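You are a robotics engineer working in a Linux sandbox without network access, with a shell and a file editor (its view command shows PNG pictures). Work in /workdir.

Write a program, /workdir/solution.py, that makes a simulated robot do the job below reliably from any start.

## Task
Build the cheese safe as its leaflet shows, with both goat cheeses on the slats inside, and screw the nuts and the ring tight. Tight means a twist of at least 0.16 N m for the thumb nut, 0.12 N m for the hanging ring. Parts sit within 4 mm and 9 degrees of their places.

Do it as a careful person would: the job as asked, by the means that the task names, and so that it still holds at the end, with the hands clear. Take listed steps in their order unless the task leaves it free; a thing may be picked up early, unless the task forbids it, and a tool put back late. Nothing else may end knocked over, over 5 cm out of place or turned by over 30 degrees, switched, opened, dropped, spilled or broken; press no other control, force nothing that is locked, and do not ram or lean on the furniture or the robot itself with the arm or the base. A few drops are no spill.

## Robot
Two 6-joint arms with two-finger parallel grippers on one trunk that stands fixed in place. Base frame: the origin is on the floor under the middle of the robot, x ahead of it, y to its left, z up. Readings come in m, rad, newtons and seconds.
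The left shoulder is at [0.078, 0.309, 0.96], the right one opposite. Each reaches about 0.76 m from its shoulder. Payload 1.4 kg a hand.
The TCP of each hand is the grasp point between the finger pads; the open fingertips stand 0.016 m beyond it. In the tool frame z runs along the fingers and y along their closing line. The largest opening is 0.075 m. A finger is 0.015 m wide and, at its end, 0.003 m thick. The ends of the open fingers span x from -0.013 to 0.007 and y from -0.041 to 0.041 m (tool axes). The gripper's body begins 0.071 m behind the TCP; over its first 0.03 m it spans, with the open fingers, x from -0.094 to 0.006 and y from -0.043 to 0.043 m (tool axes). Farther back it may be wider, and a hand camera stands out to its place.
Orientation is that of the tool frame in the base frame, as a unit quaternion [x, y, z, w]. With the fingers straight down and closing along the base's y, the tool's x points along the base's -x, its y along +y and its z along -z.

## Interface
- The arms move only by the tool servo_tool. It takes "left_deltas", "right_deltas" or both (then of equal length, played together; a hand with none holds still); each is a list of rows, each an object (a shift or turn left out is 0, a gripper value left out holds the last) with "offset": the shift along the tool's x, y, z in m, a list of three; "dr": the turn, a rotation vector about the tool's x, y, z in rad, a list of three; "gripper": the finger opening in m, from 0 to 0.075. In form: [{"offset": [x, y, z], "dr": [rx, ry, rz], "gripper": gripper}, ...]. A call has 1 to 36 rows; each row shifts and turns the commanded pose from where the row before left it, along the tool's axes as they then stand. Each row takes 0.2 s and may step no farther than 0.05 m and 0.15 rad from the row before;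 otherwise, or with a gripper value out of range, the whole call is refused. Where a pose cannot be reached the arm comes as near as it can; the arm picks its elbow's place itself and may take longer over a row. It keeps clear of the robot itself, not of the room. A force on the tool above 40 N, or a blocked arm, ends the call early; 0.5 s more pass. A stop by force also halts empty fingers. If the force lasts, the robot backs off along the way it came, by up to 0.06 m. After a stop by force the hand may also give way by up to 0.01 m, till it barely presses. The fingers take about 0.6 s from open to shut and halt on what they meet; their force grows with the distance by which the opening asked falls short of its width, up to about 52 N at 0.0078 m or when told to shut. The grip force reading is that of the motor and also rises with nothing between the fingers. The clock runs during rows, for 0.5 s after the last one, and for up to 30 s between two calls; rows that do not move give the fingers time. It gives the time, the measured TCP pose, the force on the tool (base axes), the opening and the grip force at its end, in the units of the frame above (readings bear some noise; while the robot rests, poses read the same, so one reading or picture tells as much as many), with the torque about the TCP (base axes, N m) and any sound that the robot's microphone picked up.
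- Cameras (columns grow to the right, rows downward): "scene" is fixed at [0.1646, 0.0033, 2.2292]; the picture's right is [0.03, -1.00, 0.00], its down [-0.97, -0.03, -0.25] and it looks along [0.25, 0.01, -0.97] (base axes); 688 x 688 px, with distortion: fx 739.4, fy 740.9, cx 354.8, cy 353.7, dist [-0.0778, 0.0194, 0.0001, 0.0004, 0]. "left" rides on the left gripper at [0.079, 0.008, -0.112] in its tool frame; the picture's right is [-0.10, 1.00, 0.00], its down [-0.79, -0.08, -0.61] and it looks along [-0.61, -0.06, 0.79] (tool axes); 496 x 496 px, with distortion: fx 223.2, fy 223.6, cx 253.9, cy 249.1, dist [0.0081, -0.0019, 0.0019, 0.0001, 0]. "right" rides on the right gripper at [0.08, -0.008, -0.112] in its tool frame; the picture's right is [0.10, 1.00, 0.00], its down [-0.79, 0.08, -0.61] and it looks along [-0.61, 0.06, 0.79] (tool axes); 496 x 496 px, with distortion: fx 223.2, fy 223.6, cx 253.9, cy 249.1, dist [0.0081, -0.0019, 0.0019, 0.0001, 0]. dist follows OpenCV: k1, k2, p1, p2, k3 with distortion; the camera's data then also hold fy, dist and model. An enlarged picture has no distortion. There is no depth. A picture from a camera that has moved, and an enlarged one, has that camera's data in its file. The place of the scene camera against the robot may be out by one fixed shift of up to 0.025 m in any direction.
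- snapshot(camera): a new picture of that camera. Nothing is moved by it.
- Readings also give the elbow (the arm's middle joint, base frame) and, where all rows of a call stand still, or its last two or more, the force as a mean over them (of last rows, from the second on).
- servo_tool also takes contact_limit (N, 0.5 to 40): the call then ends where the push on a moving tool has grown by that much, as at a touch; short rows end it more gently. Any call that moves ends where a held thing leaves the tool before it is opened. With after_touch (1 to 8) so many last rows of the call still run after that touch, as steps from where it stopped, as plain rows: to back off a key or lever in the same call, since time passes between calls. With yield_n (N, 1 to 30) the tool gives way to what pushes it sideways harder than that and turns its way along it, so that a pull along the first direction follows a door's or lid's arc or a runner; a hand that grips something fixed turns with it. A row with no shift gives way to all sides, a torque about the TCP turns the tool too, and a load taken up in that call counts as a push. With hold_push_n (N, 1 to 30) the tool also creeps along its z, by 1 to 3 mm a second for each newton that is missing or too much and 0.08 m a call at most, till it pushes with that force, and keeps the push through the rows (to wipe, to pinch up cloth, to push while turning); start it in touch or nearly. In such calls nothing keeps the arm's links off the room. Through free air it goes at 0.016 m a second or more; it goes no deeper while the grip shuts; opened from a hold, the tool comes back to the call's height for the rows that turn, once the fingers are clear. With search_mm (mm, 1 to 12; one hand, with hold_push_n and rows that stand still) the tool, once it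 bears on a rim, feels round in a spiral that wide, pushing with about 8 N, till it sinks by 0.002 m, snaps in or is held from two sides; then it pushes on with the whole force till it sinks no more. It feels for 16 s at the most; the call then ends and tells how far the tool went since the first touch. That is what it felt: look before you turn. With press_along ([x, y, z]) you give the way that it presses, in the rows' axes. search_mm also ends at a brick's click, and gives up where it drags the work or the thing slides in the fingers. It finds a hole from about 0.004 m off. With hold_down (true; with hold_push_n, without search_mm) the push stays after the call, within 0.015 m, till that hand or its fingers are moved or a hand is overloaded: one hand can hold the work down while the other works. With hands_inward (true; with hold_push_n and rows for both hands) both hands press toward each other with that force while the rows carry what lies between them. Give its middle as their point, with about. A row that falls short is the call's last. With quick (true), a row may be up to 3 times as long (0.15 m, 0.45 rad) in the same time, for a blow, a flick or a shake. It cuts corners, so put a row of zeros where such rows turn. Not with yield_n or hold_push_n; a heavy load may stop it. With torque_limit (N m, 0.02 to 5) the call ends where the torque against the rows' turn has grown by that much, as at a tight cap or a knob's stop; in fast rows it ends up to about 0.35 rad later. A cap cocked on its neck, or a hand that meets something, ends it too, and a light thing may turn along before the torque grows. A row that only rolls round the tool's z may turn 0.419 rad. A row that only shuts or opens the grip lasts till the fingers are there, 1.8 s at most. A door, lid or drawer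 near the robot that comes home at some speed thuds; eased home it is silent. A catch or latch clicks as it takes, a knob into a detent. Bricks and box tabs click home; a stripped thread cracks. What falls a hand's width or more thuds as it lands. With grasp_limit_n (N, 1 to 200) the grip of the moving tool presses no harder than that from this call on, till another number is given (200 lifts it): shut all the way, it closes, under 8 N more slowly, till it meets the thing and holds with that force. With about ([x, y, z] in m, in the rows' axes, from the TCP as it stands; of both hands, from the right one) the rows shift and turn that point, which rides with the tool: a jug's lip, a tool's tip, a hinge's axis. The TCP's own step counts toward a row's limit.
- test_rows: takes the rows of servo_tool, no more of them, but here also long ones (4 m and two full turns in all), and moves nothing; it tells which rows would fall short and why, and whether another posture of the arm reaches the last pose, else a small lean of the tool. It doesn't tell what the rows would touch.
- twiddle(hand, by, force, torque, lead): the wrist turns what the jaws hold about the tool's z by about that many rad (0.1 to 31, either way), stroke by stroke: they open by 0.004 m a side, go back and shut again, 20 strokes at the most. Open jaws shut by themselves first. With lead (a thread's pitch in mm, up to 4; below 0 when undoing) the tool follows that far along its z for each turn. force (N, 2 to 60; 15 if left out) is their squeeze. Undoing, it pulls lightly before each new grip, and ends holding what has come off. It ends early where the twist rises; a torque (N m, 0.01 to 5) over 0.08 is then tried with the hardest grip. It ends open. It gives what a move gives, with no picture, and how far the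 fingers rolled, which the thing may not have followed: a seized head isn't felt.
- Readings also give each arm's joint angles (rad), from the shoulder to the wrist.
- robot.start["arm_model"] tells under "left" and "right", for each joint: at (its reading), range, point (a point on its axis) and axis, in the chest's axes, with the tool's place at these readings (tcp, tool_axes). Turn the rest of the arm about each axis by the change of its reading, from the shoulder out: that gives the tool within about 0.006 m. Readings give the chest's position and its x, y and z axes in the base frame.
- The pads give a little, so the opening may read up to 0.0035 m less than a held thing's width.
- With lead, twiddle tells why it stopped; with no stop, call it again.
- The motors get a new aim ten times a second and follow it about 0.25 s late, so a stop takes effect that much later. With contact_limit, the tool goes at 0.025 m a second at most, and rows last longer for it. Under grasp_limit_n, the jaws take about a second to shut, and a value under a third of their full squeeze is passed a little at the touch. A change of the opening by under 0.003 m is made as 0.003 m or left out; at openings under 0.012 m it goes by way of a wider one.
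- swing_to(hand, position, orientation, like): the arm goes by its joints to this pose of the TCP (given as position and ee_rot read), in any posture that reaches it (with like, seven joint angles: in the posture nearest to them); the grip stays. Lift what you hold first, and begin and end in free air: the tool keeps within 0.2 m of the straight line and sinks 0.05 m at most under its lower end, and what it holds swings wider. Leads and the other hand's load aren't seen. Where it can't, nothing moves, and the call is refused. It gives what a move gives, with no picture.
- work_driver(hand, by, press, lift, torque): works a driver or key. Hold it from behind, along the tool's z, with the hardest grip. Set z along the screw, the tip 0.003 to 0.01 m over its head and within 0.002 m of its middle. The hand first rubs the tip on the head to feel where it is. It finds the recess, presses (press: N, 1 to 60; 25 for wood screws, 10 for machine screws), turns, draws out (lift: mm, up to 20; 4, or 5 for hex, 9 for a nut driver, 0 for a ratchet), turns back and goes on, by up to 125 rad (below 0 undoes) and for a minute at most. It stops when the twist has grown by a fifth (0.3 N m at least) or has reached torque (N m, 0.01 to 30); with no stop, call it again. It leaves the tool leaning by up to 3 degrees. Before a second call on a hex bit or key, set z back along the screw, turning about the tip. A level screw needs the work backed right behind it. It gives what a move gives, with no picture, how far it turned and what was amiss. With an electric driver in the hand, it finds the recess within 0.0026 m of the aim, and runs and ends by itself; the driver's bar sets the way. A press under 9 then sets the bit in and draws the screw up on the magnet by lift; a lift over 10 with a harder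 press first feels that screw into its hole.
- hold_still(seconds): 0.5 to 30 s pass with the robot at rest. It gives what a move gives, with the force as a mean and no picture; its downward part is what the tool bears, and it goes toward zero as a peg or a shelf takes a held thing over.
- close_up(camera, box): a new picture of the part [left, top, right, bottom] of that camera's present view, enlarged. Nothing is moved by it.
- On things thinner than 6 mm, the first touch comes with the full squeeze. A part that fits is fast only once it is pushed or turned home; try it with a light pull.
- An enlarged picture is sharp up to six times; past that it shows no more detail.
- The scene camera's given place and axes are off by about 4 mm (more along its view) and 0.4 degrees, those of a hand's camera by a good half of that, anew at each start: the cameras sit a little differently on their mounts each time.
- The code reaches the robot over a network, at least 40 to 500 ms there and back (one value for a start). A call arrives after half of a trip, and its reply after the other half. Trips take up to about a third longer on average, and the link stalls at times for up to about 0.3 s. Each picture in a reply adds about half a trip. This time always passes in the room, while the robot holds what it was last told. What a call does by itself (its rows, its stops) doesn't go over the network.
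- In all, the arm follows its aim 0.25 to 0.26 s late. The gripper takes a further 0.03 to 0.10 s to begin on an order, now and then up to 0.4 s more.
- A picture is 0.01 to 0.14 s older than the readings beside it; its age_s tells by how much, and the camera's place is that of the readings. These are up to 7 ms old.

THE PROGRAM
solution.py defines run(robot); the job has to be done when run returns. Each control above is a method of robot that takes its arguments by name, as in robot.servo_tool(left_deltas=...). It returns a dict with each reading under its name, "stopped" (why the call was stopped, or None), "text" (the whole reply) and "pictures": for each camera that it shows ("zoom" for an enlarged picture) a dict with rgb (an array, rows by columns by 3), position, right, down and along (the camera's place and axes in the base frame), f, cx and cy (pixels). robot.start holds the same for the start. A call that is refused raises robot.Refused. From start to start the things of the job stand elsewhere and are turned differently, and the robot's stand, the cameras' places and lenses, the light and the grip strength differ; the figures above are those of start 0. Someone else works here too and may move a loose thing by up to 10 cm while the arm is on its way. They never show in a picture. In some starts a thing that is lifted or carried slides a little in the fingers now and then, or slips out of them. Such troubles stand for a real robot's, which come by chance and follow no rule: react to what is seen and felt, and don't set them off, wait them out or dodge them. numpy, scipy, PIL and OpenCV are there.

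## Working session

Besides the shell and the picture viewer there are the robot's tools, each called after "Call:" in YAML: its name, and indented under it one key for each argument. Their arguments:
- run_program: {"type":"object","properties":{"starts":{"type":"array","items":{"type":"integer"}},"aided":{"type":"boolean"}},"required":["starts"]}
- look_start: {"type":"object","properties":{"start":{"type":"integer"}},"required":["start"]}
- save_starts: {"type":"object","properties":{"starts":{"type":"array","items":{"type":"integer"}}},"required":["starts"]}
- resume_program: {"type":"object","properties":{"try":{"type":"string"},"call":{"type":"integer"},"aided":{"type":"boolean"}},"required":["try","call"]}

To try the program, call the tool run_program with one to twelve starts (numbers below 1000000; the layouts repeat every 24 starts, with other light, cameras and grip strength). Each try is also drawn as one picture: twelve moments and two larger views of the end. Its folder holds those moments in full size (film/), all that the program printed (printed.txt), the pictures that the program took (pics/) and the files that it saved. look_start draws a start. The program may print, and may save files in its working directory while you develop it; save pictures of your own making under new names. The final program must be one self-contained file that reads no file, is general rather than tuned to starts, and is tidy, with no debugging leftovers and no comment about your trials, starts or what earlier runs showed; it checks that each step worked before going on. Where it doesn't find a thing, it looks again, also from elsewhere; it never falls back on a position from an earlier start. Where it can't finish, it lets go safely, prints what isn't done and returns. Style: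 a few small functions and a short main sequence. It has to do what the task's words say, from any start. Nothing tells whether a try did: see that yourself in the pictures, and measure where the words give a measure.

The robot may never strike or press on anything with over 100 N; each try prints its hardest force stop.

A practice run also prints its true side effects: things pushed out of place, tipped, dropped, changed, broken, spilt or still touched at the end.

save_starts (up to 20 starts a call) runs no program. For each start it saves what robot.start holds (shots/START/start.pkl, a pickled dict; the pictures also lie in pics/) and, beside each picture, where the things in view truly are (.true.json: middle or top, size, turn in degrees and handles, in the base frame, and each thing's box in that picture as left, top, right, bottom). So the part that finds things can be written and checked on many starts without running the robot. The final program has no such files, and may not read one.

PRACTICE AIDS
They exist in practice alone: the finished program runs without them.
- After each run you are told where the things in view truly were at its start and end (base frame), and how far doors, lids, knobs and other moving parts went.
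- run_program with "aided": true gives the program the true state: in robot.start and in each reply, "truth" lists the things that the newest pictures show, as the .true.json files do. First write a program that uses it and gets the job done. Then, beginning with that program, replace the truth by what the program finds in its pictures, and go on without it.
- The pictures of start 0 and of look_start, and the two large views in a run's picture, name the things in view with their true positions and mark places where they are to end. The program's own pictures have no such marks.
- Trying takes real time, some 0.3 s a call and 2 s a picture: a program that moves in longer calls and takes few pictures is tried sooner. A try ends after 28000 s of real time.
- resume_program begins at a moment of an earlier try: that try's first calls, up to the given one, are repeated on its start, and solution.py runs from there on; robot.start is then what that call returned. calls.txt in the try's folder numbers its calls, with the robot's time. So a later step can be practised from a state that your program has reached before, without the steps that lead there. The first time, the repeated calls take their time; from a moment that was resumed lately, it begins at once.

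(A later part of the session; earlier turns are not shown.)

```bash
cd /workdir; cat src/a_geom.py src/b_shapes.py
```

```text
"""Builds the cheese safe: slats, cheeses, posts, panels, roof, thumb nuts and hanging ring.

Every part has a small solid model. The models are fitted to the edges in the pictures, which gives
the true places of the parts and of the hands; grasps and ways are checked against the same models.
Lengths are in m, angles in rad, poses are 4 x 4 matrices in the robot's base frame.
"""
import functools
import itertools
from types import SimpleNamespace

import cv2
import numpy as np
from scipy.linalg import block_diag
from scipy.ndimage import distance_transform_edt
from scipy.sparse.csgraph import dijkstra
from scipy.spatial import ConvexHull, cKDTree
from scipy.spatial.transform import Rotation

MM, DEG = 1e-3, np.pi / 180
EX, EY, EZ = np.eye(3)
TABLE_Z = 0.74
RANDOM = np.random.default_rng(1)


class Failed(Exception):
    """A step did not work."""


# ---------------------------------------------------------------- poses

def vec(*values):
    return np.array(values, float)


def unit(v):
    return v / np.maximum(np.linalg.norm(v, axis=-1, keepdims=True), 1e-12)


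def wrap(angle, period=2 * np.pi):
    return (angle + period / 2) % period - period / 2


def rotation(v):
    return cv2.Rodrigues(np.array(v, float))[0]


def rotvec(R):
    return cv2.Rodrigues(np.array(R, float))[0].ravel()


def pose(p=(0, 0, 0), R=None):
    T = np.eye(4)
    T[:3, 3] = p
    if R is not None:
        T[:3, :3] = R
    return T


def turn(v, about=(0, 0, 0)):
    R = rotation(v)
    return pose(about - R @ about, R)


def flat(x, y, yaw=0.0, z=TABLE_Z):
    return pose((x, y, z), rotation(yaw * EZ))


def inverse(T):
    return np.linalg.inv(T)


def carry(T, points):
    return np.asarray(points) @ T[:3, :3].T + T[:3, 3]


def shifted(T, shift):
    moved = np.array(T)
    moved[..., :3, 3] += shift
    return moved


def yaw_of(T):
    return np.arctan2(T[1, 0] - T[0, 1], T[0, 0] + T[1, 1])


def tilt_of(T):
    return np.arccos(np.clip(T[2, 2], -1, 1))


def difference(A, B):
    """Shift and turn from pose A to pose B, in A's axes."""
    D = inverse(A) @ B
    return np.r_[D[:3, 3], rotvec(D[:3, :3])]


def nudged(T, step):
    return T @ pose(step[:3], rotation(step[3:]))


def between(A, B, share):
    return nudged(A, share * difference(A, B))


def spread(shift_mm, turn_deg):
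    return np.r_[np.ones(3) * shift_mm * MM, np.ones(3) * turn_deg * DEG]


def adjoint(T):
    """Takes a small shift and turn in T's axes to the same motion about the base frame's origin."""
    A = np.zeros((6, 6))
    A[:3, :3] = A[3:, 3:] = T[:3, :3]
    A[:3, 3:] = np.cross(T[:3, 3], T[:3, :3].T).T
    return A


# ---------------------------------------------------------------- what is known, and how well

class Frame:
    """A pose that may ride on another one. Its gain takes its entries in the filter to its own motion."""
    index, gain = None, np.eye(6)

    def __init__(self, local, parent=None):
        self.local, self.parent = local, parent

    @property
    def T(self):
        return self.parent.T @ self.local if self.parent else self.local

    @property
    def p(self):
        return self.T[:3, 3]

    def nudge(self, step):
        self.local = nudged(self.local, step)


class Belief:
    """A Kalman filter over the cameras' mounts, the arms' errors and the places of all parts."""

    def __init__(self):
        self.frames, self.P = [], np.zeros((0, 0))

    def add(self, frame, doubt):
        frame.index = len(self.P) + np.arange(len(doubt))
        self.frames.append(frame)
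        self.P = block_diag(self.P, np.diag(doubt ** 2))
        return frame

    def slope(self, frame):
        """How a frame moves with each entry of the filter."""
        S = np.zeros((6, len(self.P)))
        while frame:
            if frame.index is not None:
                S[:, frame.index] = adjoint(frame.T) @ frame.gain
            frame = frame.parent
        return S

    def nudge(self, step):
        for frame in self.frames:
            frame.nudge(step[frame.index])

    def loosen(self, frame, doubt, axes=np.eye(3)):
        """Adds doubt about a frame, given along the axes named."""
        M = block_diag(*[frame.T[:3, :3].T @ axes] * 2) * doubt
        self.P[np.ix_(frame.index, frame.index)] += M @ M.T

    def fade(self, index, keep, doubt):
        self.P[index] *= np.reshape(keep, (-1, 1))
        self.P[:, index] *= keep
        self.P[index, index] += (1 - np.square(keep)) * doubt ** 2

    def put(self, frame, T, parent, doubt, axes=np.eye(3)):
        """Sets a frame anew and forgets what was known of it."""
        frame.local, frame.parent = inverse(parent.T) @ T if parent else T, parent
        self.fade(frame.index, 0.0, 0.0)
        self.loosen(frame, doubt, axes)

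    def attach(self, frame, parent):
        """Lets a frame ride on another one from now on, and keeps what is known of it."""
        F, T = np.eye(len(self.P)), frame.T
        F[frame.index] = adjoint(inverse(T)) @ (self.slope(frame) - self.slope(parent))
        frame.local, frame.parent = inverse(parent.T) @ T if parent else T, parent
        self.P = F @ self.P @ F.T

    def relabel(self, frame, twist):
        """Turns a frame's axes; the thing itself stays as it is."""
        F = np.eye(len(self.P))
        F[np.ix_(frame.index, frame.index)] = adjoint(inverse(twist))
        frame.local, self.P = frame.local @ twist, F @ self.P @ F.T

    def doubt(self, frame, other, at):
        """The doubt about one frame against another, in the axes of the pose at."""
        S = adjoint(inverse(at)) @ (self.slope(frame) - self.slope(other))
        return np.sqrt(np.abs(np.diag(S @ self.P @ S.T)))

    def state(self):
        return self.P.copy(), [dict(vars(frame)) for frame in self.frames]

    def restore(self, state):
        self.P = state[0].copy()
        for frame, values in zip(self.frames, state[1]):
            vars(frame).update(values)


# ---------------------------------------------------------------- shapes of the parts

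TABLE, BLUE, WOOD, BRASS, CREAM, DARK, PAPER, OTHER = range(8)
SIGNS = (-1, 1)
CORNERS = [vec(x, y, 0) for x, y in ((1, 1), (-1, 1), (-1, -1), (1, -1))]
NOTCHES = vec(-1.5, -0.5, 0.5, 1.5) * 33.4 * MM


class Shape:
    """Convex solids (given in mm), and marks on the edges and outlines that a camera can find."""

    def __init__(self):
        self.blocks, self.drums, self.marks = [], [], []

    def hull(self, corners, colour):
        planes = ConvexHull(np.array(corners) * MM).equations * (1, 1, 1, -1)
        self.blocks.append((np.array(corners) * MM, np.unique(planes.round(6), axis=0), colour))

    def box(self, low, high, colour, edges=True):
        low, high = np.minimum(low, high), np.maximum(low, high)
        planes = np.c_[np.r_[np.eye(3), -np.eye(3)], np.r_[high, -low] * MM]
        self.blocks.append((np.array(list(itertools.product(*zip(low, high)))) * MM, planes, colour))
        if edges:
            (x0, y0, z0), (x1, y1, z1) = low, high
            self.prism([(x0, y0), (x1, y0), (x1, y1), (x0, y1)], z0, z1)

    def prism(self, outline, z0, z1):
        for a, b in zip(outline, outline[1:] + outline[:1]):
            self.line((*a, z0), (*b, z0))
            self.line((*a, z1), (*b, z1))
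            self.line((*a, z0), (*a, z1))

    def line(self, a, b, radius=0.0):
        a, b = vec(*a), vec(*b)
        length = np.linalg.norm(b - a)
        count = int(round(np.sqrt(length) * 1.3)) if length > 4.5 else 0
        for share in (np.arange(count) + 0.75) / (count + 0.5):
            self.mark(a + share * (b - a), unit(b - a), radius)

    def circle(self, middle, size, radius=0.0, axes=(EX, EY)):
        for angle in np.linspace(0, 2 * np.pi, 8 * int(np.ceil(np.sqrt(size) * 0.9)), endpoint=False):
            c, s = np.cos(angle), np.sin(angle)
            self.mark(middle + size * (c * axes[0] + s * axes[1]), c * axes[1] - s * axes[0], radius)

    def mark(self, point, direction, radius):
        """A point on an edge, or with a radius on the axis of a round bar, whose two outlines count."""
        self.marks += [np.r_[point * MM, direction, side * radius * MM] for side in (SIGNS if radius else (0,))]

    def drum(self, x, y, radius, z0, z1, colour, rims=True):
        self.drums.append((vec(x, y, radius, z0, z1) * MM, colour))
        self.line((x, y, z0), (x, y, z1), radius)
        for z in (z0, z1) if rims else ():
            self.circle(vec(x, y, z), radius)

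    def done(self, spacing=6 * MM):
        self.marks = np.array(self.marks).reshape(-1, 7)
        skins = [block_skin(corners, planes, spacing) for corners, planes, _ in self.blocks]
        self.skin = np.vstack(skins + [drum_skin(size, spacing) for size, _ in self.drums])
        self.low, self.high = self.skin.min(0), self.skin.max(0)
        self.middle, self.reach = (self.low + self.high) / 2, np.linalg.norm(self.high - self.low) / 2
        self.corners = self.skin[ConvexHull(self.skin).vertices]
        return self

    def distance(self, points):
        """About how far each point lies outside the shape; never too much."""
        gaps = [(planes[:, :3] @ points.T - planes[:, 3:]).max(0) for _, planes, _ in self.blocks]
        for (x, y, radius, z0, z1), _ in self.drums:
            beyond = np.abs(points[:, 2] - (z0 + z1) / 2) - (z1 - z0) / 2
            gaps.append(np.maximum(np.hypot(points[:, 0] - x, points[:, 1] - y) - radius, beyond))
        return np.min(gaps, 0)

    def cast(self, origin, rays):
        """How far each ray runs till it meets the shape, and the colour there."""
        depth, colours = np.full(len(rays), np.inf), np.full(len(rays), OTHER)
        spans = [(block_span(planes, origin, rays), colour) for _, planes, colour in self.blocks]
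        spans += [(drum_span(size, origin, rays), colour) for size, colour in self.drums]
        for (enter, leave), colour in spans:
            hit = (enter < leave) & (enter > 0) & (enter < depth)
            depth[hit], colours[hit] = enter[hit], colour
        return depth, colours


def steps(low, high, spacing):
    return np.linspace(low, high, int(np.ceil(np.linalg.norm(high - low) / spacing)) + 1)


def block_skin(corners, planes, spacing):
    grid = np.stack(np.meshgrid(*map(steps, corners.min(0), corners.max(0), [spacing] * 3)), -1).reshape(-1, 3)
    depth = (planes[:, 3] - grid @ planes[:, :3].T).min(1)
    return np.r_[corners, grid[(depth > -1e-5) & (depth < 0.55 * spacing)]]


def drum_skin(size, spacing):
    x, y, radius, z0, z1 = size
    rings = [(radius, z) for z in steps(z0, z1, spacing)] + [(r, z1) for r in steps(0, radius, spacing)]
    return np.array([(x + r * np.cos(a), y + r * np.sin(a), z) for r, z in rings for a in steps(0, 2 * np.pi, spacing / max(r, spacing))])


def block_span(planes, origin, rays):
    slope = planes[:, :3] @ rays.T
    run = (planes[:, 3] - planes[:, :3] @ origin)[:, None] / np.where(slope == 0, 1e-12, slope)
    return np.where(slope < 0, run, -np.inf).max(0), np.where(slope >= 0, run, np.inf).min(0)


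def drum_span(size, origin, rays):
    x, y, radius, z0, z1 = size
    off = origin[:2] - (x, y)
    a, b = np.maximum((rays[:, :2] ** 2).sum(1), 1e-12), rays[:, :2] @ off
    half = np.sqrt(np.maximum(b * b - a * (off @ off - radius ** 2), 0))
    caps = (vec(z0, z1) - origin[2])[:, None] / np.where(rays[:, 2] == 0, 1e-12, rays[:, 2])
    return np.maximum((-b - half) / a, caps.min(0)), np.minimum((-b + half) / a, caps.max(0))


def base_shape():
    s = Shape()
    s.box((-98.1, -98.1, 5.4), (98.1, 98.1, 19.4), WOOD)
    for x, y, _ in CORNERS:
        s.box((x * 70, y * 70, 0), (x * 86, y * 86, 5.4), OTHER, edges=False)
        s.drum(x * 78.1, y * 78.1, 2.9, 20, 138, OTHER, rims=False)
        s.circle(vec(x * 78.1, y * 78.1, 139.8), 1.9)
        s.box((x * 92, y * 70, 20), (x * 95, y * 95, 29.7), OTHER, edges=False)
        s.box((x * 70, y * 92, 20), (x * 95, y * 95, 29.7), OTHER, edges=False)
        s.prism([(x * a, y * b) for a, b in ((95, 95), (70, 95), (70, 92), (92, 92), (92, 70), (95, 70))], 20, 29.7)
    ends = [-64] + [y / MM + side * 7.15 for y in NOTCHES for side in SIGNS] + [64]
    for side in SIGNS:
        s.box((side * 37.8, -64, 19.7), (side * 46.4, 64, 26.3), WOOD)
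        for y0, y1 in zip(ends[::2], ends[1::2]):
            s.box((side * 37.8, y0, 26.3), (side * 46.4, y1, 29.6), WOOD)
    return s.done()


def post_shape():
    s = Shape()
    s.box((-13, -13, 0), (13, 13, 100), BLUE, edges=False)
    s.box((7, -4, -0.05), (13.05, 4, 100.05), WOOD, edges=False)
    s.box((-4, 7, -0.05), (4, 13.05, 100.05), WOOD, edges=False)
    s.box((-4, -4, -0.05), (4, 4, 100.05), OTHER, edges=False)
    s.prism([(-13, -13), (13, -13), (13, -4), (7, -4), (7, 4), (13, 4), (13, 13), (4, 13), (4, 7), (-4, 7), (-4, 13), (-13, 13)], 0, 100)
    s.prism([(-4, -4), (4, -4), (4, 4), (-4, 4)], 0, 100)
    return s.done()


def panel_shape(places=((0, 0),)):
    s = Shape()
    for (y, z), side in itertools.product(places, SIGNS):
        s.box((side * 53.3, y - 3, z), (side * 69.5, y + 3, z + 99), WOOD, edges=False)
        s.box((-53.3, y - 3, z + 49.5 + side * 37.1), (53.3, y + 3, z + 49.5 + side * 49.5), WOOD, edges=False)
        for face in (y - 3, y + 3):
            s.line((side * 53.3, face, z + 12.4), (side * 53.3, face, z + 86.6))
            s.line((-53.3, face, z + 49.5 + side * 37.1), (53.3, face, z + 49.5 + side * 37.1))
    for y, z in places:
        s.box((-53.3, y - 0.3, z + 12.4), (53.3, y + 0.3, z + 86.6), OTHER, edges=False)
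        s.prism([(-69.5, y - 3), (69.5, y - 3), (69.5, y + 3), (-69.5, y + 3)], z, z + 99)
    return s


def roof_shape():
    s = Shape()
    s.box((-98.2, -98.2, 0), (98.2, 98.2, 11.9), BLUE)
    s.drum(0, 0, 18.1, 12, 28.8, BLUE, rims=False)
    s.circle(vec(0, 0, 28.8), 17.6)
    s.drum(0, 0, 2.9, 29, 36.5, OTHER, rims=False)
    for corner in CORNERS:
        for z in (0, 11.9):
            s.circle(corner * 78.1 + z * EZ, 3.8)
    return s.done()


def ring_shape():
    s = Shape()
    s.drum(0, 0, 13, 0, 9.5, DARK)
    s.hull([(r * np.cos(a), r * np.sin(a), z) for r, z in ((13, 9.5), (6, 14.6)) for a in np.arange(8) * np.pi / 4], DARK)
    s.circle(vec(0, 0, 30.1), 14.7, 3.05, (EX, EZ))
    for angle in np.arange(16) * np.pi / 8:
        middle = vec(14.7 * np.cos(angle), 0, 30.1 + 14.7 * np.sin(angle))
        s.box(middle - 2.4, middle + 2.4, DARK, edges=False)
    return s.done()


def slat_shape():
    s = Shape()
    s.box((-58, -6, 0), (58, 6, 12), WOOD)
    return s.done()


def cheese_shape():
    s = Shape()
    s.drum(0, 0, 28.2, 6, 26, CREAM, rims=False)
    s.drums.append((vec(0, 0, 27.2, 0, 31.4) * MM, CREAM))
    s.circle(vec(0, 0, 31.4), 27.2)
    s.circle(vec(0, 0, 2.5), 27.3)
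    return s.done()


def peg_shape():
    """The room that a post takes however it is turned."""
    s = Shape()
    s.drum(0, 0, 18, 0, 100, BLUE)
    return s.done()


def nut_shape():
    s = Shape()
    s.drum(0, 0, 12.05, 4.2, 13, BRASS, rims=False)
    s.drum(0, 0, 8, 0, 4.2, BRASS, rims=False)
    s.circle(vec(0, 0, 4.2), 12.05)
    s.circle(vec(0, 0, 13.4), 11.7)
    s.circle(vec(0, 0, 13.8), 3.05)
    return s.done()


def rack_shape(s):
    s.box((-49, -97, 0), (49, 97, 4), WOOD, edges=False)
    ends = [-97] + [y + side * 4 for y, _ in RACK_SLOTS for side in SIGNS] + [97]
    for side, (y0, y1) in itertools.product(SIGNS, zip(ends[::2], ends[1::2])):
        s.box((side * 33, y0, 4), (side * 49, y1, 18), WOOD, edges=False)
    return s


def leaflet_shape():
    s = Shape()
    s.hull([(x + back, y, z) for x, z in ((-77, 0), (78, 268)) for y in (-215, 215) for back in (0, 12)], PAPER)
    s.box((-70, -215, 0), (90, 215, 1), OTHER, edges=False)
    for side in SIGNS:
        s.line((-77, side * 215, 0), (78, side * 215, 268))
    s.line((-77, -215, 0), (-77, 215, 0))
    return s.done(15 * MM)


def block_shape(low, high, spacing=20 * MM):
    s = Shape()
    s.box(low, high, OTHER, edges=False)
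    return s.done(spacing)


@functools.cache
def hand_shape(gap_mm):
    """The gripper in its tool frame, with its camera."""
    s = Shape()
    for side in SIGNS:
        finger = ((7, 0, 16), (-7, 0, 16), (7, 3, 16), (-7, 3, 16), (7, 0, -66), (-82, 0, -66), (7, 28, -66), (-82, 28, -66))
        s.hull([(x, side * (gap_mm / 2 + y), z) for x, y, z in finger], DARK)
    s.box((-94, -50, -98), (8, 50, -66), DARK, edges=False)
    s.drum(-44, 0, 36, -200, -98, DARK, rims=False)
    housing = [vec(80, y, -112) + up * vec(0.79, 0, 0.61) + ahead * vec(-0.61, 0, 0.79)
               for y in (-22, 22) for up in (-21, 21) for ahead in (-25, 1)]
    s.hull(housing, DARK)
    s.hull([(x, y, z) for y in (-15, 15) for x, z in ((-15, -150), (-15, -125), (66, -126), (85, -150))], DARK)
    return s.done(12 * MM)


RACK_SLOTS = [(y, 4) for y in (-75, -25, 25, 75)]
SHAPES = dict(base=base_shape(), post=post_shape(), panel=panel_shape().done(), roof=roof_shape(), ring=ring_shape(), slat=slat_shape(),
              cheese=cheese_shape(), nut=nut_shape(), peg=peg_shape(), leaflet=leaflet_shape(), rack=rack_shape(panel_shape(RACK_SLOTS)).done())
EMPTY_RACK = rack_shape(Shape()).done()
LINKS = [block_shape((-45, -50, -50), (45, 50, 310)), block_shape((-95, -50, -45), (45, 50, 280)), block_shape((-42, -42, -35), (42, 42, 110))]
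CHEST = block_shape((-120, -425, 840), (152, 425, 905))
WHOLE_SAFE = block_shape((-98, -98, 0), (98, 98, 146), 8 * MM)
KEPT_FREE = block_shape((-230, -140, 0), (230, 140, 1), 8 * MM)
FLOOR = block_shape((-1000, -2000, -5), (0, 2000, 0.1), 1.0)


class Body(Frame):
    """A part, or a piece of the robot, at its present place."""

    def __init__(self, kind, T, parent=None, shape=None):
        super().__init__(T, parent)
        self.kind, self.shape, self.seat = kind, shape or SHAPES[kind], None
        self.merit, self.grooves, self.turns, self.tight = 2.0, np.zeros(4), 0.0, False
```

```bash
cd /workdir; cat src/c_vision.py src/d_arm.py
```

```text
# ---------------------------------------------------------------- pictures

# Log red/green, log blue/green and log brightness against the table's colour: middles and spreads.
COLOUR_MIDDLE = np.array([(0, 0, -0.05), (-0.68, 0.25, 0.05), (-0.11, -0.24, 0.25), (-0.1, -0.7, 0.2), (-0.28, -0.07, 0.8),
                          (-0.31, 0.16, -0.65), (-0.33, 0.17, 0.6)])
COLOUR_SPREAD = np.array([(0.08, 0.06, 0.3), (0.15, 0.1, 0.45), (0.11, 0.08, 0.45), (0.16, 0.2, 0.6), (0.06, 0.07, 0.3),
                          (0.11, 0.1, 0.45), (0.07, 0.07, 0.5)])
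# How well a colour that is seen (row) stands for one that is expected (column): shade and gloss change colours.
ALIKE = np.maximum(np.eye(7, 8), 0.3 * np.outer(np.arange(7) != TABLE, np.arange(8) != TABLE))
ALIKE[[CREAM, WOOD, WOOD], [BRASS, BRASS, CREAM]] = 0.7, 0.5, 0.5


class View:
    """A picture and the camera that took it."""

    def __init__(self, picture, camera):
        self.camera, self.rgb, self.size = camera, picture["rgb"], len(picture["rgb"])
        self.focal = vec(picture["f"], picture.get("fy", picture["f"]))
        self.centre, self.dist = vec(picture["cx"], picture["cy"]) - 0.5, picture.get("dist")
        self.smooth = cv2.GaussianBlur(self.rgb.astype(np.float32), (0, 0), 0.7)

    @property
    def T(self):
        return self.camera.T

    def project(self, points):
        local = carry(inverse(self.T), points)
        x, y = np.moveaxis(local[..., :2] / np.maximum(local[..., 2:], 1e-3), -1, 0)
        if self.dist is not None:
            k1, k2, p1, p2, _ = self.dist
            r2 = np.minimum(x * x + y * y, 4.0)
            gain = 1 + k1 * r2 + k2 * r2 * r2
            x, y = x * gain + 2 * p1 * x * y + p2 * (r2 + 2 * x * x), y * gain + p1 * (r2 + 2 * y * y) + 2 * p2 * x * y
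        return np.stack([x, y], -1) * self.focal + self.centre

    def rays(self, pixels):
        xy = (np.reshape(pixels, (-1, 2)) - self.centre) / self.focal
        if self.dist is not None and len(xy):
            xy = cv2.undistortPoints(xy[:, None], np.eye(3), np.array(self.dist, float))[:, 0]
        return unit(np.c_[xy, np.ones(len(xy))] @ self.T[:3, :3].T)

    def on_level(self, pixels, z):
        origin, rays = self.T[:3, 3], self.rays(pixels)
        return origin + rays * (z - origin[2]) / np.minimum(rays[:, 2:], -1e-3)

    def scale(self, point):
        """Pixels to a metre at this point."""
        return self.focal[0] / max(np.linalg.norm(point - self.T[:3, 3]), 0.08)

    def inside(self, pixels, margin=0):
        return ((pixels > margin) & (pixels < self.size - 1 - margin)).all(-1)

    def sample(self, pixels):
        return cv2.remap(self.smooth, pixels.astype(np.float32), None, cv2.INTER_LINEAR, borderMode=cv2.BORDER_REPLICATE)

    def like(self):
        return self.colours(self.smooth)

    def colours(self, rgb):
        """For each pixel, how much it looks like each of the known colours."""
        r, g, b = np.moveaxis(np.log(rgb + 2.0) - self.camera.white, -1, 0)
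        seen = np.stack([r - g, b - g, (r + g + b) / 3], -1).astype(np.float32)
        far = (((seen[..., None, :] - COLOUR_MIDDLE) / COLOUR_SPREAD) ** 2).sum(-1)
        like = (1 + far / 8) ** -4
        return like / like.sum(-1, keepdims=True) @ ALIKE


def camera_pose(picture):
    R = np.array([picture["right"], picture["down"], picture["along"]]).T
    return pose(picture["position"], Rotation.from_matrix(R).as_matrix())


class Camera(Frame):
    """The scene camera, or one that rides on an arm."""

    def __init__(self, robot, name, arm=None):
        picture = robot.start["pictures"][name]
        self.nominal = (inverse(arm.reading) if arm else np.eye(4)) @ camera_pose(picture)
        super().__init__(self.nominal, arm)
        self.robot, self.name, self.white = robot, name, None
        self.whole = View(picture, self)

    def zoom(self, points, least=0.2):
        """An enlarged picture round these points; least is its smallest share of the whole view."""
        size = self.whole.size
        pixels = np.clip(self.whole.project(np.reshape(points, (-1, 3))), 0, size)
        half = np.clip(np.ptp(pixels, axis=0).max() * 0.55, least * size / 2, size / 2)
        middle = np.clip((pixels.min(0) + pixels.max(0)) / 2, half, size - half)
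        box = [int(edge) for edge in (*(middle - half), *(middle + half))]
        picture = self.robot.close_up(camera=self.name, box=box)["pictures"]["zoom"]
        if self.parent:
            self.parent.locate(camera_pose(picture) @ inverse(self.nominal))
        return View(picture, self)


def cast(bodies, origin, rays):
    """Depth, colour and number of the body that each ray meets first; the table's number is -1."""
    depth = np.where(rays[:, 2] < -1e-3, (TABLE_Z - origin[2]) / np.minimum(rays[:, 2], -1e-3), np.inf)
    on_top = (np.abs(origin[:2] + rays[:, :2] * np.minimum(depth, 9)[:, None]) < (1.0, 0.8)).all(1)
    colours, owners = np.where(on_top & np.isfinite(depth), TABLE, OTHER), np.full(len(rays), -1)
    for number, body in enumerate(bodies):
        T = body.T
        way = carry(T, body.shape.middle) - origin
        near = np.flatnonzero(way @ way - np.maximum(rays @ way, 0) ** 2 < body.shape.reach ** 2)
        if len(near):
            run, colour = body.shape.cast(carry(inverse(T), origin), rays[near] @ T[:3, :3])
            first = run < depth[near]
            depth[near[first]], colours[near[first]], owners[near[first]] = run[first], colour[first], number
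    return depth, colours, owners


def render(view, bodies, step, low=(0, 0), high=(np.inf, np.inf)):
    """Pixels on a grid, with the depth, colour and body that the models put there."""
    pixels = np.stack(np.meshgrid(*[np.arange(max(a, 0) + step / 2, min(b, view.size - 1), step) for a, b in zip(low, high)]), -1)
    return (pixels, *(a.reshape(pixels.shape[:2]) for a in cast(bodies, view.T[:3, 3], view.rays(pixels))))


def outline(view, body, marks):
    """Places and directions of a body's edge marks, as this camera sees them."""
    T = body.T
    points, directions = carry(T, marks[:, :3]), marks[:, 3:6] @ T[:3, :3].T
    return points + marks[:, 6:] * unit(np.cross(directions, points - view.T[:3, 3])), directions


def visible_marks(view, body, bodies):
    """The marks of a body that nothing hides, with their pixels, normals and the colours on either side."""
    origin = view.T[:3, 3]
    points, directions = outline(view, body, body.shape.marks)
    pixels = view.project(points)
    along = view.project(points + MM * directions) - pixels
    run = np.linalg.norm(points - origin, axis=1)
    keep = view.inside(pixels, 4) & ((points - origin) @ view.T[:3, 2] > 0.03)
    keep &= np.linalg.norm(along, axis=1) > 0.25 * MM * view.focal[0] / run
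    numbers, pixels, normals = np.flatnonzero(keep), pixels[keep], unit(along[keep]) @ [[0, 1], [-1, 0]]
    aside = max(1.5, view.focal[0] / 500) * normals
    rays = np.r_[unit(points[keep] - origin), view.rays(np.r_[pixels - aside, pixels + aside])]
    depth, colours, owners = (a.reshape(3, -1) for a in cast(bodies, origin, rays))
    slack = 1.2 * MM + np.abs(body.shape.marks[numbers, 6]) * 0.7
    robot = np.array([b.kind == "robot" for b in bodies] + [False])
    keep = (depth[0] > run[keep] - slack) & ~(robot[owners] & (depth < run[keep] + 0.01)).any(0)
    return numbers[keep], pixels[keep], normals[keep], colours[1:, keep].T


def find_edges(view, pixels, normals, sides, reach):
    """For each expected edge: how far along its normal the picture has it, and how clearly."""
    steps = np.arange(-int(reach) - 3, int(reach) + 4.0)
    line = pixels[:, None] + steps[:, None] * normals[:, None]
    along = (normals @ [[0, 1], [-1, 0]])[:, None] * 1.5
    rgb = (view.sample(line - along) + view.sample(line) + view.sample(line + along)) / 3
    slope = np.linalg.norm(rgb[:, 2:] - rgb[:, :-2], axis=-1)
    contrast = slope[:, 1:-1] / (rgb[:, 2:-2].mean(-1) + 25)
    like, rows = view.colours(rgb), np.arange(len(pixels))
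    first, second = like[rows, :, sides[:, 0]], like[rows, :, sides[:, 1]]
    first_drop, second_rise = first[:, :-4] - first[:, 4:], second[:, 4:] - second[:, :-4]
    fits = np.where((sides[:, :1] == sides[:, 1:]), 0.35 * (first[:, :-4] + first[:, 4:]),
                    0.1 + np.maximum(first_drop, second_rise) * 0.6 + np.minimum(first_drop, second_rise) * 0.3)
    fits = np.where((sides == OTHER).any(1)[:, None], np.maximum(fits, 0.5), fits)
    peak = (slope[:, 1:-1] >= slope[:, :-2]) & (slope[:, 1:-1] > slope[:, 2:])
    clear = peak * np.maximum(fits, 0) * contrast ** 2 / (contrast ** 2 + 0.12 ** 2)
    best = (clear * np.exp(-0.6 * (steps[2:-2] / reach) ** 2)).argmax(1)
    before, top, after = (slope[rows, best + k] for k in range(3))
    return steps[best + 2] + np.clip(0.5 * (before - after) / np.minimum(before - 2 * top + after, -1e-6), -0.5, 0.5), clear[rows, best]


def match(view, body, bodies, reach):
    """Pairs a body's visible edges with edges in the picture, no farther off than reach."""
    numbers, pixels, normals, sides = visible_marks(view, body, bodies)
    if len(numbers) < 6:
        return None
    scale = view.scale(carry(body.T, body.shape.marks[numbers, :3].mean(0)))
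    reach = np.clip(reach * scale, 2, 40)
    offsets, clear = find_edges(view, pixels, normals, sides, reach)
    return SimpleNamespace(view=view, body=body, marks=body.shape.marks[numbers], normals=normals,
                           found=pixels + offsets[:, None] * normals, clear=clear, reach=reach, scale=scale)


def misfit(pair):
    points, _ = outline(pair.view, pair.body, pair.marks)
    return points, ((pair.view.project(points) - pair.found) * pair.normals).sum(1)


def normal_equations(belief, pairs):
    H, b = np.zeros_like(belief.P), np.zeros(len(belief.P))
    for pair in pairs:
        (points, error), camera = misfit(pair), pair.view.T
        local = carry(inverse(camera), points)
        across = pair.normals * pair.view.focal / local[:, 2:]
        slope = np.c_[across, -(across * local[:, :2]).sum(1) / local[:, 2]] @ camera[:3, :3].T
        J, S = np.c_[slope, np.cross(points, slope)], belief.slope(pair.body) - belief.slope(pair.view.camera)
        weight = pair.clear / (1 + (error / (0.3 * pair.reach)) ** 2) ** 2
        weight *= min(1, 3 / np.sqrt(len(error))) / (0.4 ** 2 + (0.2 * MM * pair.scale) ** 2)
        H, b = H + S.T @ (J.T @ (J * weight[:, None])) @ S, b + S.T @ (J.T @ (weight * error))
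    return H, b


def in_view(view, body):
    middle = carry(body.T, body.shape.middle)
    ahead = (middle - view.T[:3, 3]) @ view.T[:3, 2] > -body.shape.reach
    return ahead and len(body.shape.marks) and view.inside(view.project(carry(body.T, body.shape.marks[::3, :3]))).any()


def stray(belief, view, body):
    """How far from their expected places a body's edges may lie, across the line of sight."""
    doubt = belief.doubt(body, view.camera, pose(carry(body.T, body.shape.middle), view.T[:3, :3]))
    return 2.2 * np.hypot(doubt[:2].max(), doubt[3:].max() * body.shape.reach)


def fit(belief, views, targets, bodies, reach=None, first_step=None):
    """Corrects all that is believed till the targets' edges lie on the pictures' edges."""
    moved = np.zeros(len(belief.P)) if first_step is None else first_step
    belief.nudge(moved)
    seen = [(view, body, reach or min(stray(belief, view, body), 0.012)) for view in views for body in targets if in_view(view, body)]
    farthest = max([far for _, _, far in seen], default=0)
    for share in (1, 0.8, 0.5, 0.3, 0.15, 0) if farthest > 4 * MM else (1, 0.5, 0):
        pairs = [pair for view, body, far in seen if (pair := match(view, body, bodies, MM + share * far))]
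        for _ in range(3):
            H, b = normal_equations(belief, pairs)
            P = np.linalg.solve(np.eye(len(H)) + belief.P @ H, belief.P)
            step = P @ (H @ moved - b) - moved
            belief.nudge(step)
            moved = moved + step
    belief.P = (P + P.T) / 2
    return pairs


def agreement(pairs, body=None):
    """The share of the expected edges that was found in place, and their number."""
    good = [np.minimum(pair.clear / 0.25, 1) * (np.abs(misfit(pair)[1]) < max(1.0, 0.6 * MM * pair.scale))
            for pair in pairs if body in (None, pair.body)]
    return (np.concatenate(good).mean(), sum(map(len, good))) if good else (0.0, 0)


def table_white(view, bodies):
    """The camera's colour of the table, against which all other colours are judged."""
    pixels, depth, colours, _ = render(view, bodies, view.size / 60)
    spots = view.on_level(pixels, TABLE_Z).reshape(*depth.shape, 3)
    near = (colours == TABLE) & (np.abs(spots[..., :2] - (0.6, 0)) < (0.25, 0.55)).all(-1)
    seen = np.log(view.sample(pixels)[near] + 2)
    reddest = seen[:, 0] - seen[:, 1] + 0.5 * (seen[:, 2] - seen[:, 1])
    return np.median(seen[reddest > np.percentile(reddest, 80) - 0.12], 0)


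def coloured_points(view, bodies, targets):
    """Points on and round the targets, but not at their very outline: their expected colours, and which are on the targets."""
    corners = np.clip(view.project(np.vstack([carry(body.T, body.shape.corners) for body in targets])), 0, view.size)
    step = max(np.sqrt(np.prod(np.ptp(corners, axis=0))) / 45, 2)
    pixels, depth, colours, owners = render(view, bodies, step, corners.min(0) - 5 * step, corners.max(0) + 5 * step)
    wanted = np.isin(owners, [bodies.index(body) for body in targets])
    if not wanted.any():
        return np.zeros((0, 3)), np.zeros(0, int), np.zeros(0, bool)
    off_outline = step * (distance_transform_edt(wanted) + distance_transform_edt(~wanted) - 0.5)
    keep = (off_outline > 2.5) & (wanted | (off_outline < 5 * step))
    keep &= (colours != OTHER) & ~np.array([body.kind == "robot" for body in bodies] + [False])[owners]
    return view.T[:3, 3] + view.rays(pixels[keep]) * depth[keep, None], colours[keep], wanted[keep]


def likeness(view, body, bodies):
    """How well the colours on and round a body fit the picture; None if too little of it can be seen."""
    points, colours, on = coloured_points(view, bodies, [body])
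    if on.sum() < 25:
        return None
    like = view.colours(view.sample(view.project(points)[None]))[0, np.arange(len(points)), colours]
    return min(like[side].mean() for side in (on, ~on) if side.any())


def merit(pairs, views, body, bodies):
    """From 0 to 2: how well a body's edges and colours fit the pictures; None if it is hidden."""
    share, count = agreement(pairs, body)
    likes = [like for view in views if (like := likeness(view, body, bodies)) is not None]
    return share + max(likes) if likes and count >= 10 else None


def read_grooves(belief, view, post, bodies):
    """Gathers on which faces a post is grooved, by where it isn't blue. Tells whether its model had to be turned."""
    spots = [(13, z) for z in range(12, 90, 15)] + [(10, -0.1), (10, 100.1)] * 2
    probes = np.array([[(x, y, z) for y in (0, -8.5, 8.5)] for x, z in spots]) * MM
    points = np.array([carry(post.T @ turn(k * np.pi / 2 * EZ), probes) for k in range(4)]).reshape(-1, 3)
    origin, pixels = view.T[:3, 3], view.project(points)
    seen = view.inside(pixels, 3) & (cast(bodies, origin, unit(points - origin))[0] > np.linalg.norm(points - origin, axis=1) - MM)
    blue = view.colours(view.sample(pixels[None]))[0, :, BLUE].reshape(4, -1, 3)
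    flanks, pixels = blue[..., 1:].min(-1), pixels.reshape(4, -1, 3, 2)
    weight = seen.reshape(4, -1, 3).all(-1) * np.clip(np.linalg.norm(pixels[:, :, 1] - pixels[:, :, 2], axis=-1) / 15 - 0.6, 0, 1)
    post.grooves = 0.9 * post.grooves + (weight * (flanks > 0.35) * np.clip(0.7 * flanks - blue[..., 0], -0.25, 0.25)).sum(1)
    first = (post.grooves + np.roll(post.grooves, -1) + (0.05, 0, 0, 0)).argmax()
    post.grooves = np.roll(post.grooves, -first)
    belief.relabel(post, turn(first * np.pi / 2 * EZ))
    return first != 0


def rough_step(belief, view, targets, bodies, alone=False, cells=124):
    """A first correction, from draws of what may be, that brings the colours in the picture into place."""
    points, colours, _ = coloured_points(view, bodies, targets)
    if len(points) < 20:
        return np.zeros(len(belief.P))
    like = view.colours(cv2.resize(view.smooth, (cells, cells), interpolation=cv2.INTER_AREA))
    like[render(view, [body for body in bodies if body.kind == "robot"], view.size / cells)[3] >= 0] = 0.3
    S = belief.slope(targets[0]) - belief.slope(None if alone else view.camera)
    root = np.linalg.cholesky(S @ belief.P @ S.T + 1e-12 * np.eye(6))
    draws = RANDOM.normal(size=(900, 6)) * 1.3
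    for _ in range(4):
        motions = draws @ root.T
        pixels = view.project(points + motions[:, None, :3] + np.cross(motions[:, None, 3:], points))
        x, y = np.clip(np.moveaxis(pixels, -1, 0) * cells / view.size, 0, cells - 1).astype(int)
        score = np.where(view.inside(pixels), like[y, x, colours], 0.3).mean(1) - 0.001 * (draws ** 2).sum(1)
        best = draws[np.argsort(-score)[:12]]
        draws = np.r_[best, RANDOM.multivariate_normal(best[:4].mean(0), np.cov(best.T), 250)]
    return belief.P @ S.T @ np.linalg.solve(root.T, best[0])


# ---------------------------------------------------------------- arms

JOINT_LOW, JOINT_HIGH = vec(-2.4, -1.2, 0.4, -1.48, -1.42, -1.99), vec(2.4, 2.0, 2.9, 1.48, 1.42, 1.99)
JOINT_AXES = (2, 1, 1, 1, 0, 2)
JOINT_SHIFTS = [(0, 0, 0), (0.02, 0, 0), (0, 0, 0.264), (-0.06, 0, 0.245), (0, 0, 0.074), (0, 0, 0)]
WRIST_TO_TCP = vec(0.044, 0, 0.1663)
LINK_MASSES = vec(0, 0, 0.9, 0.5, 0.6, 0.8)
# Each joint may read wrong by a fixed angle, by a share of its angle, by its load and by its play.
JOINT_DOUBT = np.repeat(vec(2.0, 0.6, 0.25, 0.13), 6) * DEG
MIDDLE_POSTURE = vec(0, 0.6, 1.3, 0.8, 0, 0)


def joint_frames(shoulder, q):
    """The frames behind the six joints, and the tool's; q may be a stack of postures."""
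    frames, T = [], pose(shoulder)
    for angle, axis, shift in zip(np.moveaxis(q, -1, 0), JOINT_AXES, JOINT_SHIFTS):
        step, a, b = np.tile(pose(shift), (*np.shape(angle), 1, 1)), (axis + 1) % 3, (axis + 2) % 3
        step[..., a, a] = step[..., b, b] = np.cos(angle)
        step[..., b, a], step[..., a, b] = np.sin(angle), -np.sin(angle)
        frames.append(T := T @ step)
    return frames + [T @ pose(WRIST_TO_TCP)]


def joint_angles(shoulder, T):
    """The posture for each tool pose; where it is too far, the elbow comes out straight."""
    x, y, z = np.moveaxis(T[..., :3, 3] - T[..., :3, :3] @ WRIST_TO_TCP - shoulder, -1, 0)
    swivel = np.arctan2(y, x)
    c, s = np.cos(swivel)[..., None], np.sin(swivel)[..., None]
    ahead, aside = c * T[..., 0, :3] + s * T[..., 1, :3], c * T[..., 1, :3] - s * T[..., 0, :3]
    pitch = np.arctan2(ahead[..., 2], T[..., 2, 2])
    out, up = np.hypot(x, y) - 0.02 - 0.074 * np.sin(pitch), z - 0.074 * np.cos(pitch)
    upper, fore = 0.264, np.hypot(0.06, 0.245)
    bend = np.arccos(np.clip((out ** 2 + up ** 2 - upper ** 2 - fore ** 2) / (2 * upper * fore), -1, 1))
    lift, elbow = np.arctan2(out, up) - np.arctan2(fore * np.sin(bend), upper + fore * np.cos(bend)), bend + np.arctan2(0.06, 0.245)
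    return np.stack([swivel, lift, elbow, wrap(pitch - lift - elbow), -np.arcsin(np.clip(aside[..., 2], -1, 1)),
                     np.arctan2(aside[..., 0], aside[..., 1])], -1)


def leeway(q):
    """How far a posture is from the nearest end of a joint; below zero it can't be taken."""
    return np.minimum(q - JOINT_LOW, JOINT_HIGH - q).min(-1)


def heading_pose(p, heading, pitch):
    """The tool at p, leaning by pitch from straight down towards the heading."""
    return pose(p, rotation(heading * EZ) @ rotation((np.pi - pitch) * EY))


class Arm(Frame):
    """One arm. As a frame it is the true pose of the tool, which the filter tells from the read one."""

    def __init__(self, robot, name, belief):
        super().__init__(np.eye(4))
        self.robot, self.name, self.belief = robot, name, belief
        self.side = 1 if name == "left" else -1
        self.shoulder, self.errors, self.read_q = vec(0.06, 0.3 * self.side, 0.96), np.zeros(24), None
        self.hand, self.held = Body("robot", np.eye(4), self, hand_shape(75)), None
        self.links = [Body("robot", np.eye(4), shape=shape) for shape in LINKS]
        self.bodies, self.park, self.width = self.links + [self.hand], vec(1.7 * self.side, -0.1, 1.55, 1.2, 0, 0), None
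        belief.add(self, JOINT_DOUBT)
        self.read(robot.start)
        self.aim, self.errand, self.mishaps = self.reading, None, []
        self.camera = belief.add(Camera(robot, name, self), spread(2.2, 0.25))

    @property
    def parked(self):
        return np.abs(self.q - self.park).max() < 0.2

    @property
    def has_lost(self):
        return self.held is not None and self.gap < max(self.width - 6 * MM, 2 * MM)

    def tool(self, q):
        return joint_frames(self.shoulder, q)[-1]

    def posture(self, T):
        return joint_angles(self.shoulder, T)

    def error_terms(self, q):
        """The joints' axes and places, and how the joints' errors follow from the filter's entries."""
        frames = joint_frames(self.shoulder, q)
        axes, places = np.array([T[:3, k] for T, k in zip(frames, JOINT_AXES)]), np.array([T[:3, 3] for T in frames[:6]])
        masses = np.r_[places[:5], [carry(frames[6], (-0.035, 0, -0.1))]]
        loads = [np.cross(LINK_MASSES[k:] @ (masses[k:] - places[k]), -9.81 * EZ) @ axes[k] for k in range(6)]
        return axes, places, np.hstack([np.eye(6), np.diag(q - MIDDLE_POSTURE), np.diag(loads), np.eye(6)])

    def read(self, reply):
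        self.gap, self.force = reply[self.name + "_finger_gap"], vec(*reply.get(self.name + "_mean force", reply[self.name + "_wrist_force"]))
        self.twist = reply[self.name + "_wrist_torque"][2]
        self.hand.shape = hand_shape(round(self.gap / MM))
        self.locate(pose(reply[self.name + "_position"], Rotation.from_quat(reply[self.name + "_ee_rot"]).as_matrix()))

    def locate(self, reading):
        """Takes in a new reading of the tool's pose. What was known of the joints' play fades as they move."""
        q = self.posture(reading)
        if self.read_q is not None:
            travel = np.abs(q - self.read_q)
            keep = np.exp(-(travel + 0.2 * travel.sum()) / 0.1)
            self.belief.fade(self.index[18:], keep, JOINT_DOUBT[18:])
            self.errors = self.errors * np.r_[np.ones(18), keep]
        self.reading, self.read_q, self.terms = reading, q, self.error_terms(q)
        self.nudge(0)

    def nudge(self, step):
        axes, places, terms = self.terms
        self.errors = self.errors + step
        self.q = self.read_q + terms @ self.errors
        frames = joint_frames(self.shoulder, self.q)
        self.local = frames[-1]
        self.gain = adjoint(inverse(self.local)) @ np.c_[np.cross(places, axes), axes].T @ terms
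        for link, T in zip(self.links, frames[1:4]):
            link.local = T

    def rows(self, postures, speed=1.0, since=None):
        """Rows that take the true tool through these postures, from where the rows before have left its aim."""
        rows, last_q = [], self.q if since is None else since
        for q in postures:
            tools = self.tool(np.linspace(last_q, q, 7))
            lengths = np.array([np.linalg.norm(difference(A, B).reshape(2, 3), axis=1) for A, B in zip(tools, tools[1:])])
            for true_q in np.linspace(last_q, q, int((lengths.max(0) * 6 / (0.04, 0.125)).max() / speed) + 2)[1:]:
                goal = self.tool(true_q - self.error_terms(true_q)[2] @ self.errors)
                step, self.aim = difference(self.aim, goal), goal
                count = int((np.linalg.norm(step.reshape(2, 3), axis=1) / (0.049, 0.148)).max()) + 1
                rows += [dict(offset=(step[:3] @ rotation(step[3:] * k / count) / count).tolist(), dr=(step[3:] / count).tolist()) for k in range(count)]
            last_q = q
        return rows

    def line(self, goal, start=None, spacing=0.02):
        """Postures along the straight line to a tool pose."""
        start = self.T if start is None else start
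        shift, twist = np.linalg.norm(difference(start, goal).reshape(2, 3), axis=1)
        shares = np.linspace(0, 1, int(max(shift / spacing, twist / 0.12)) + 2)[1:]
        return self.posture(np.array([between(start, goal, share) for share in shares]))
```

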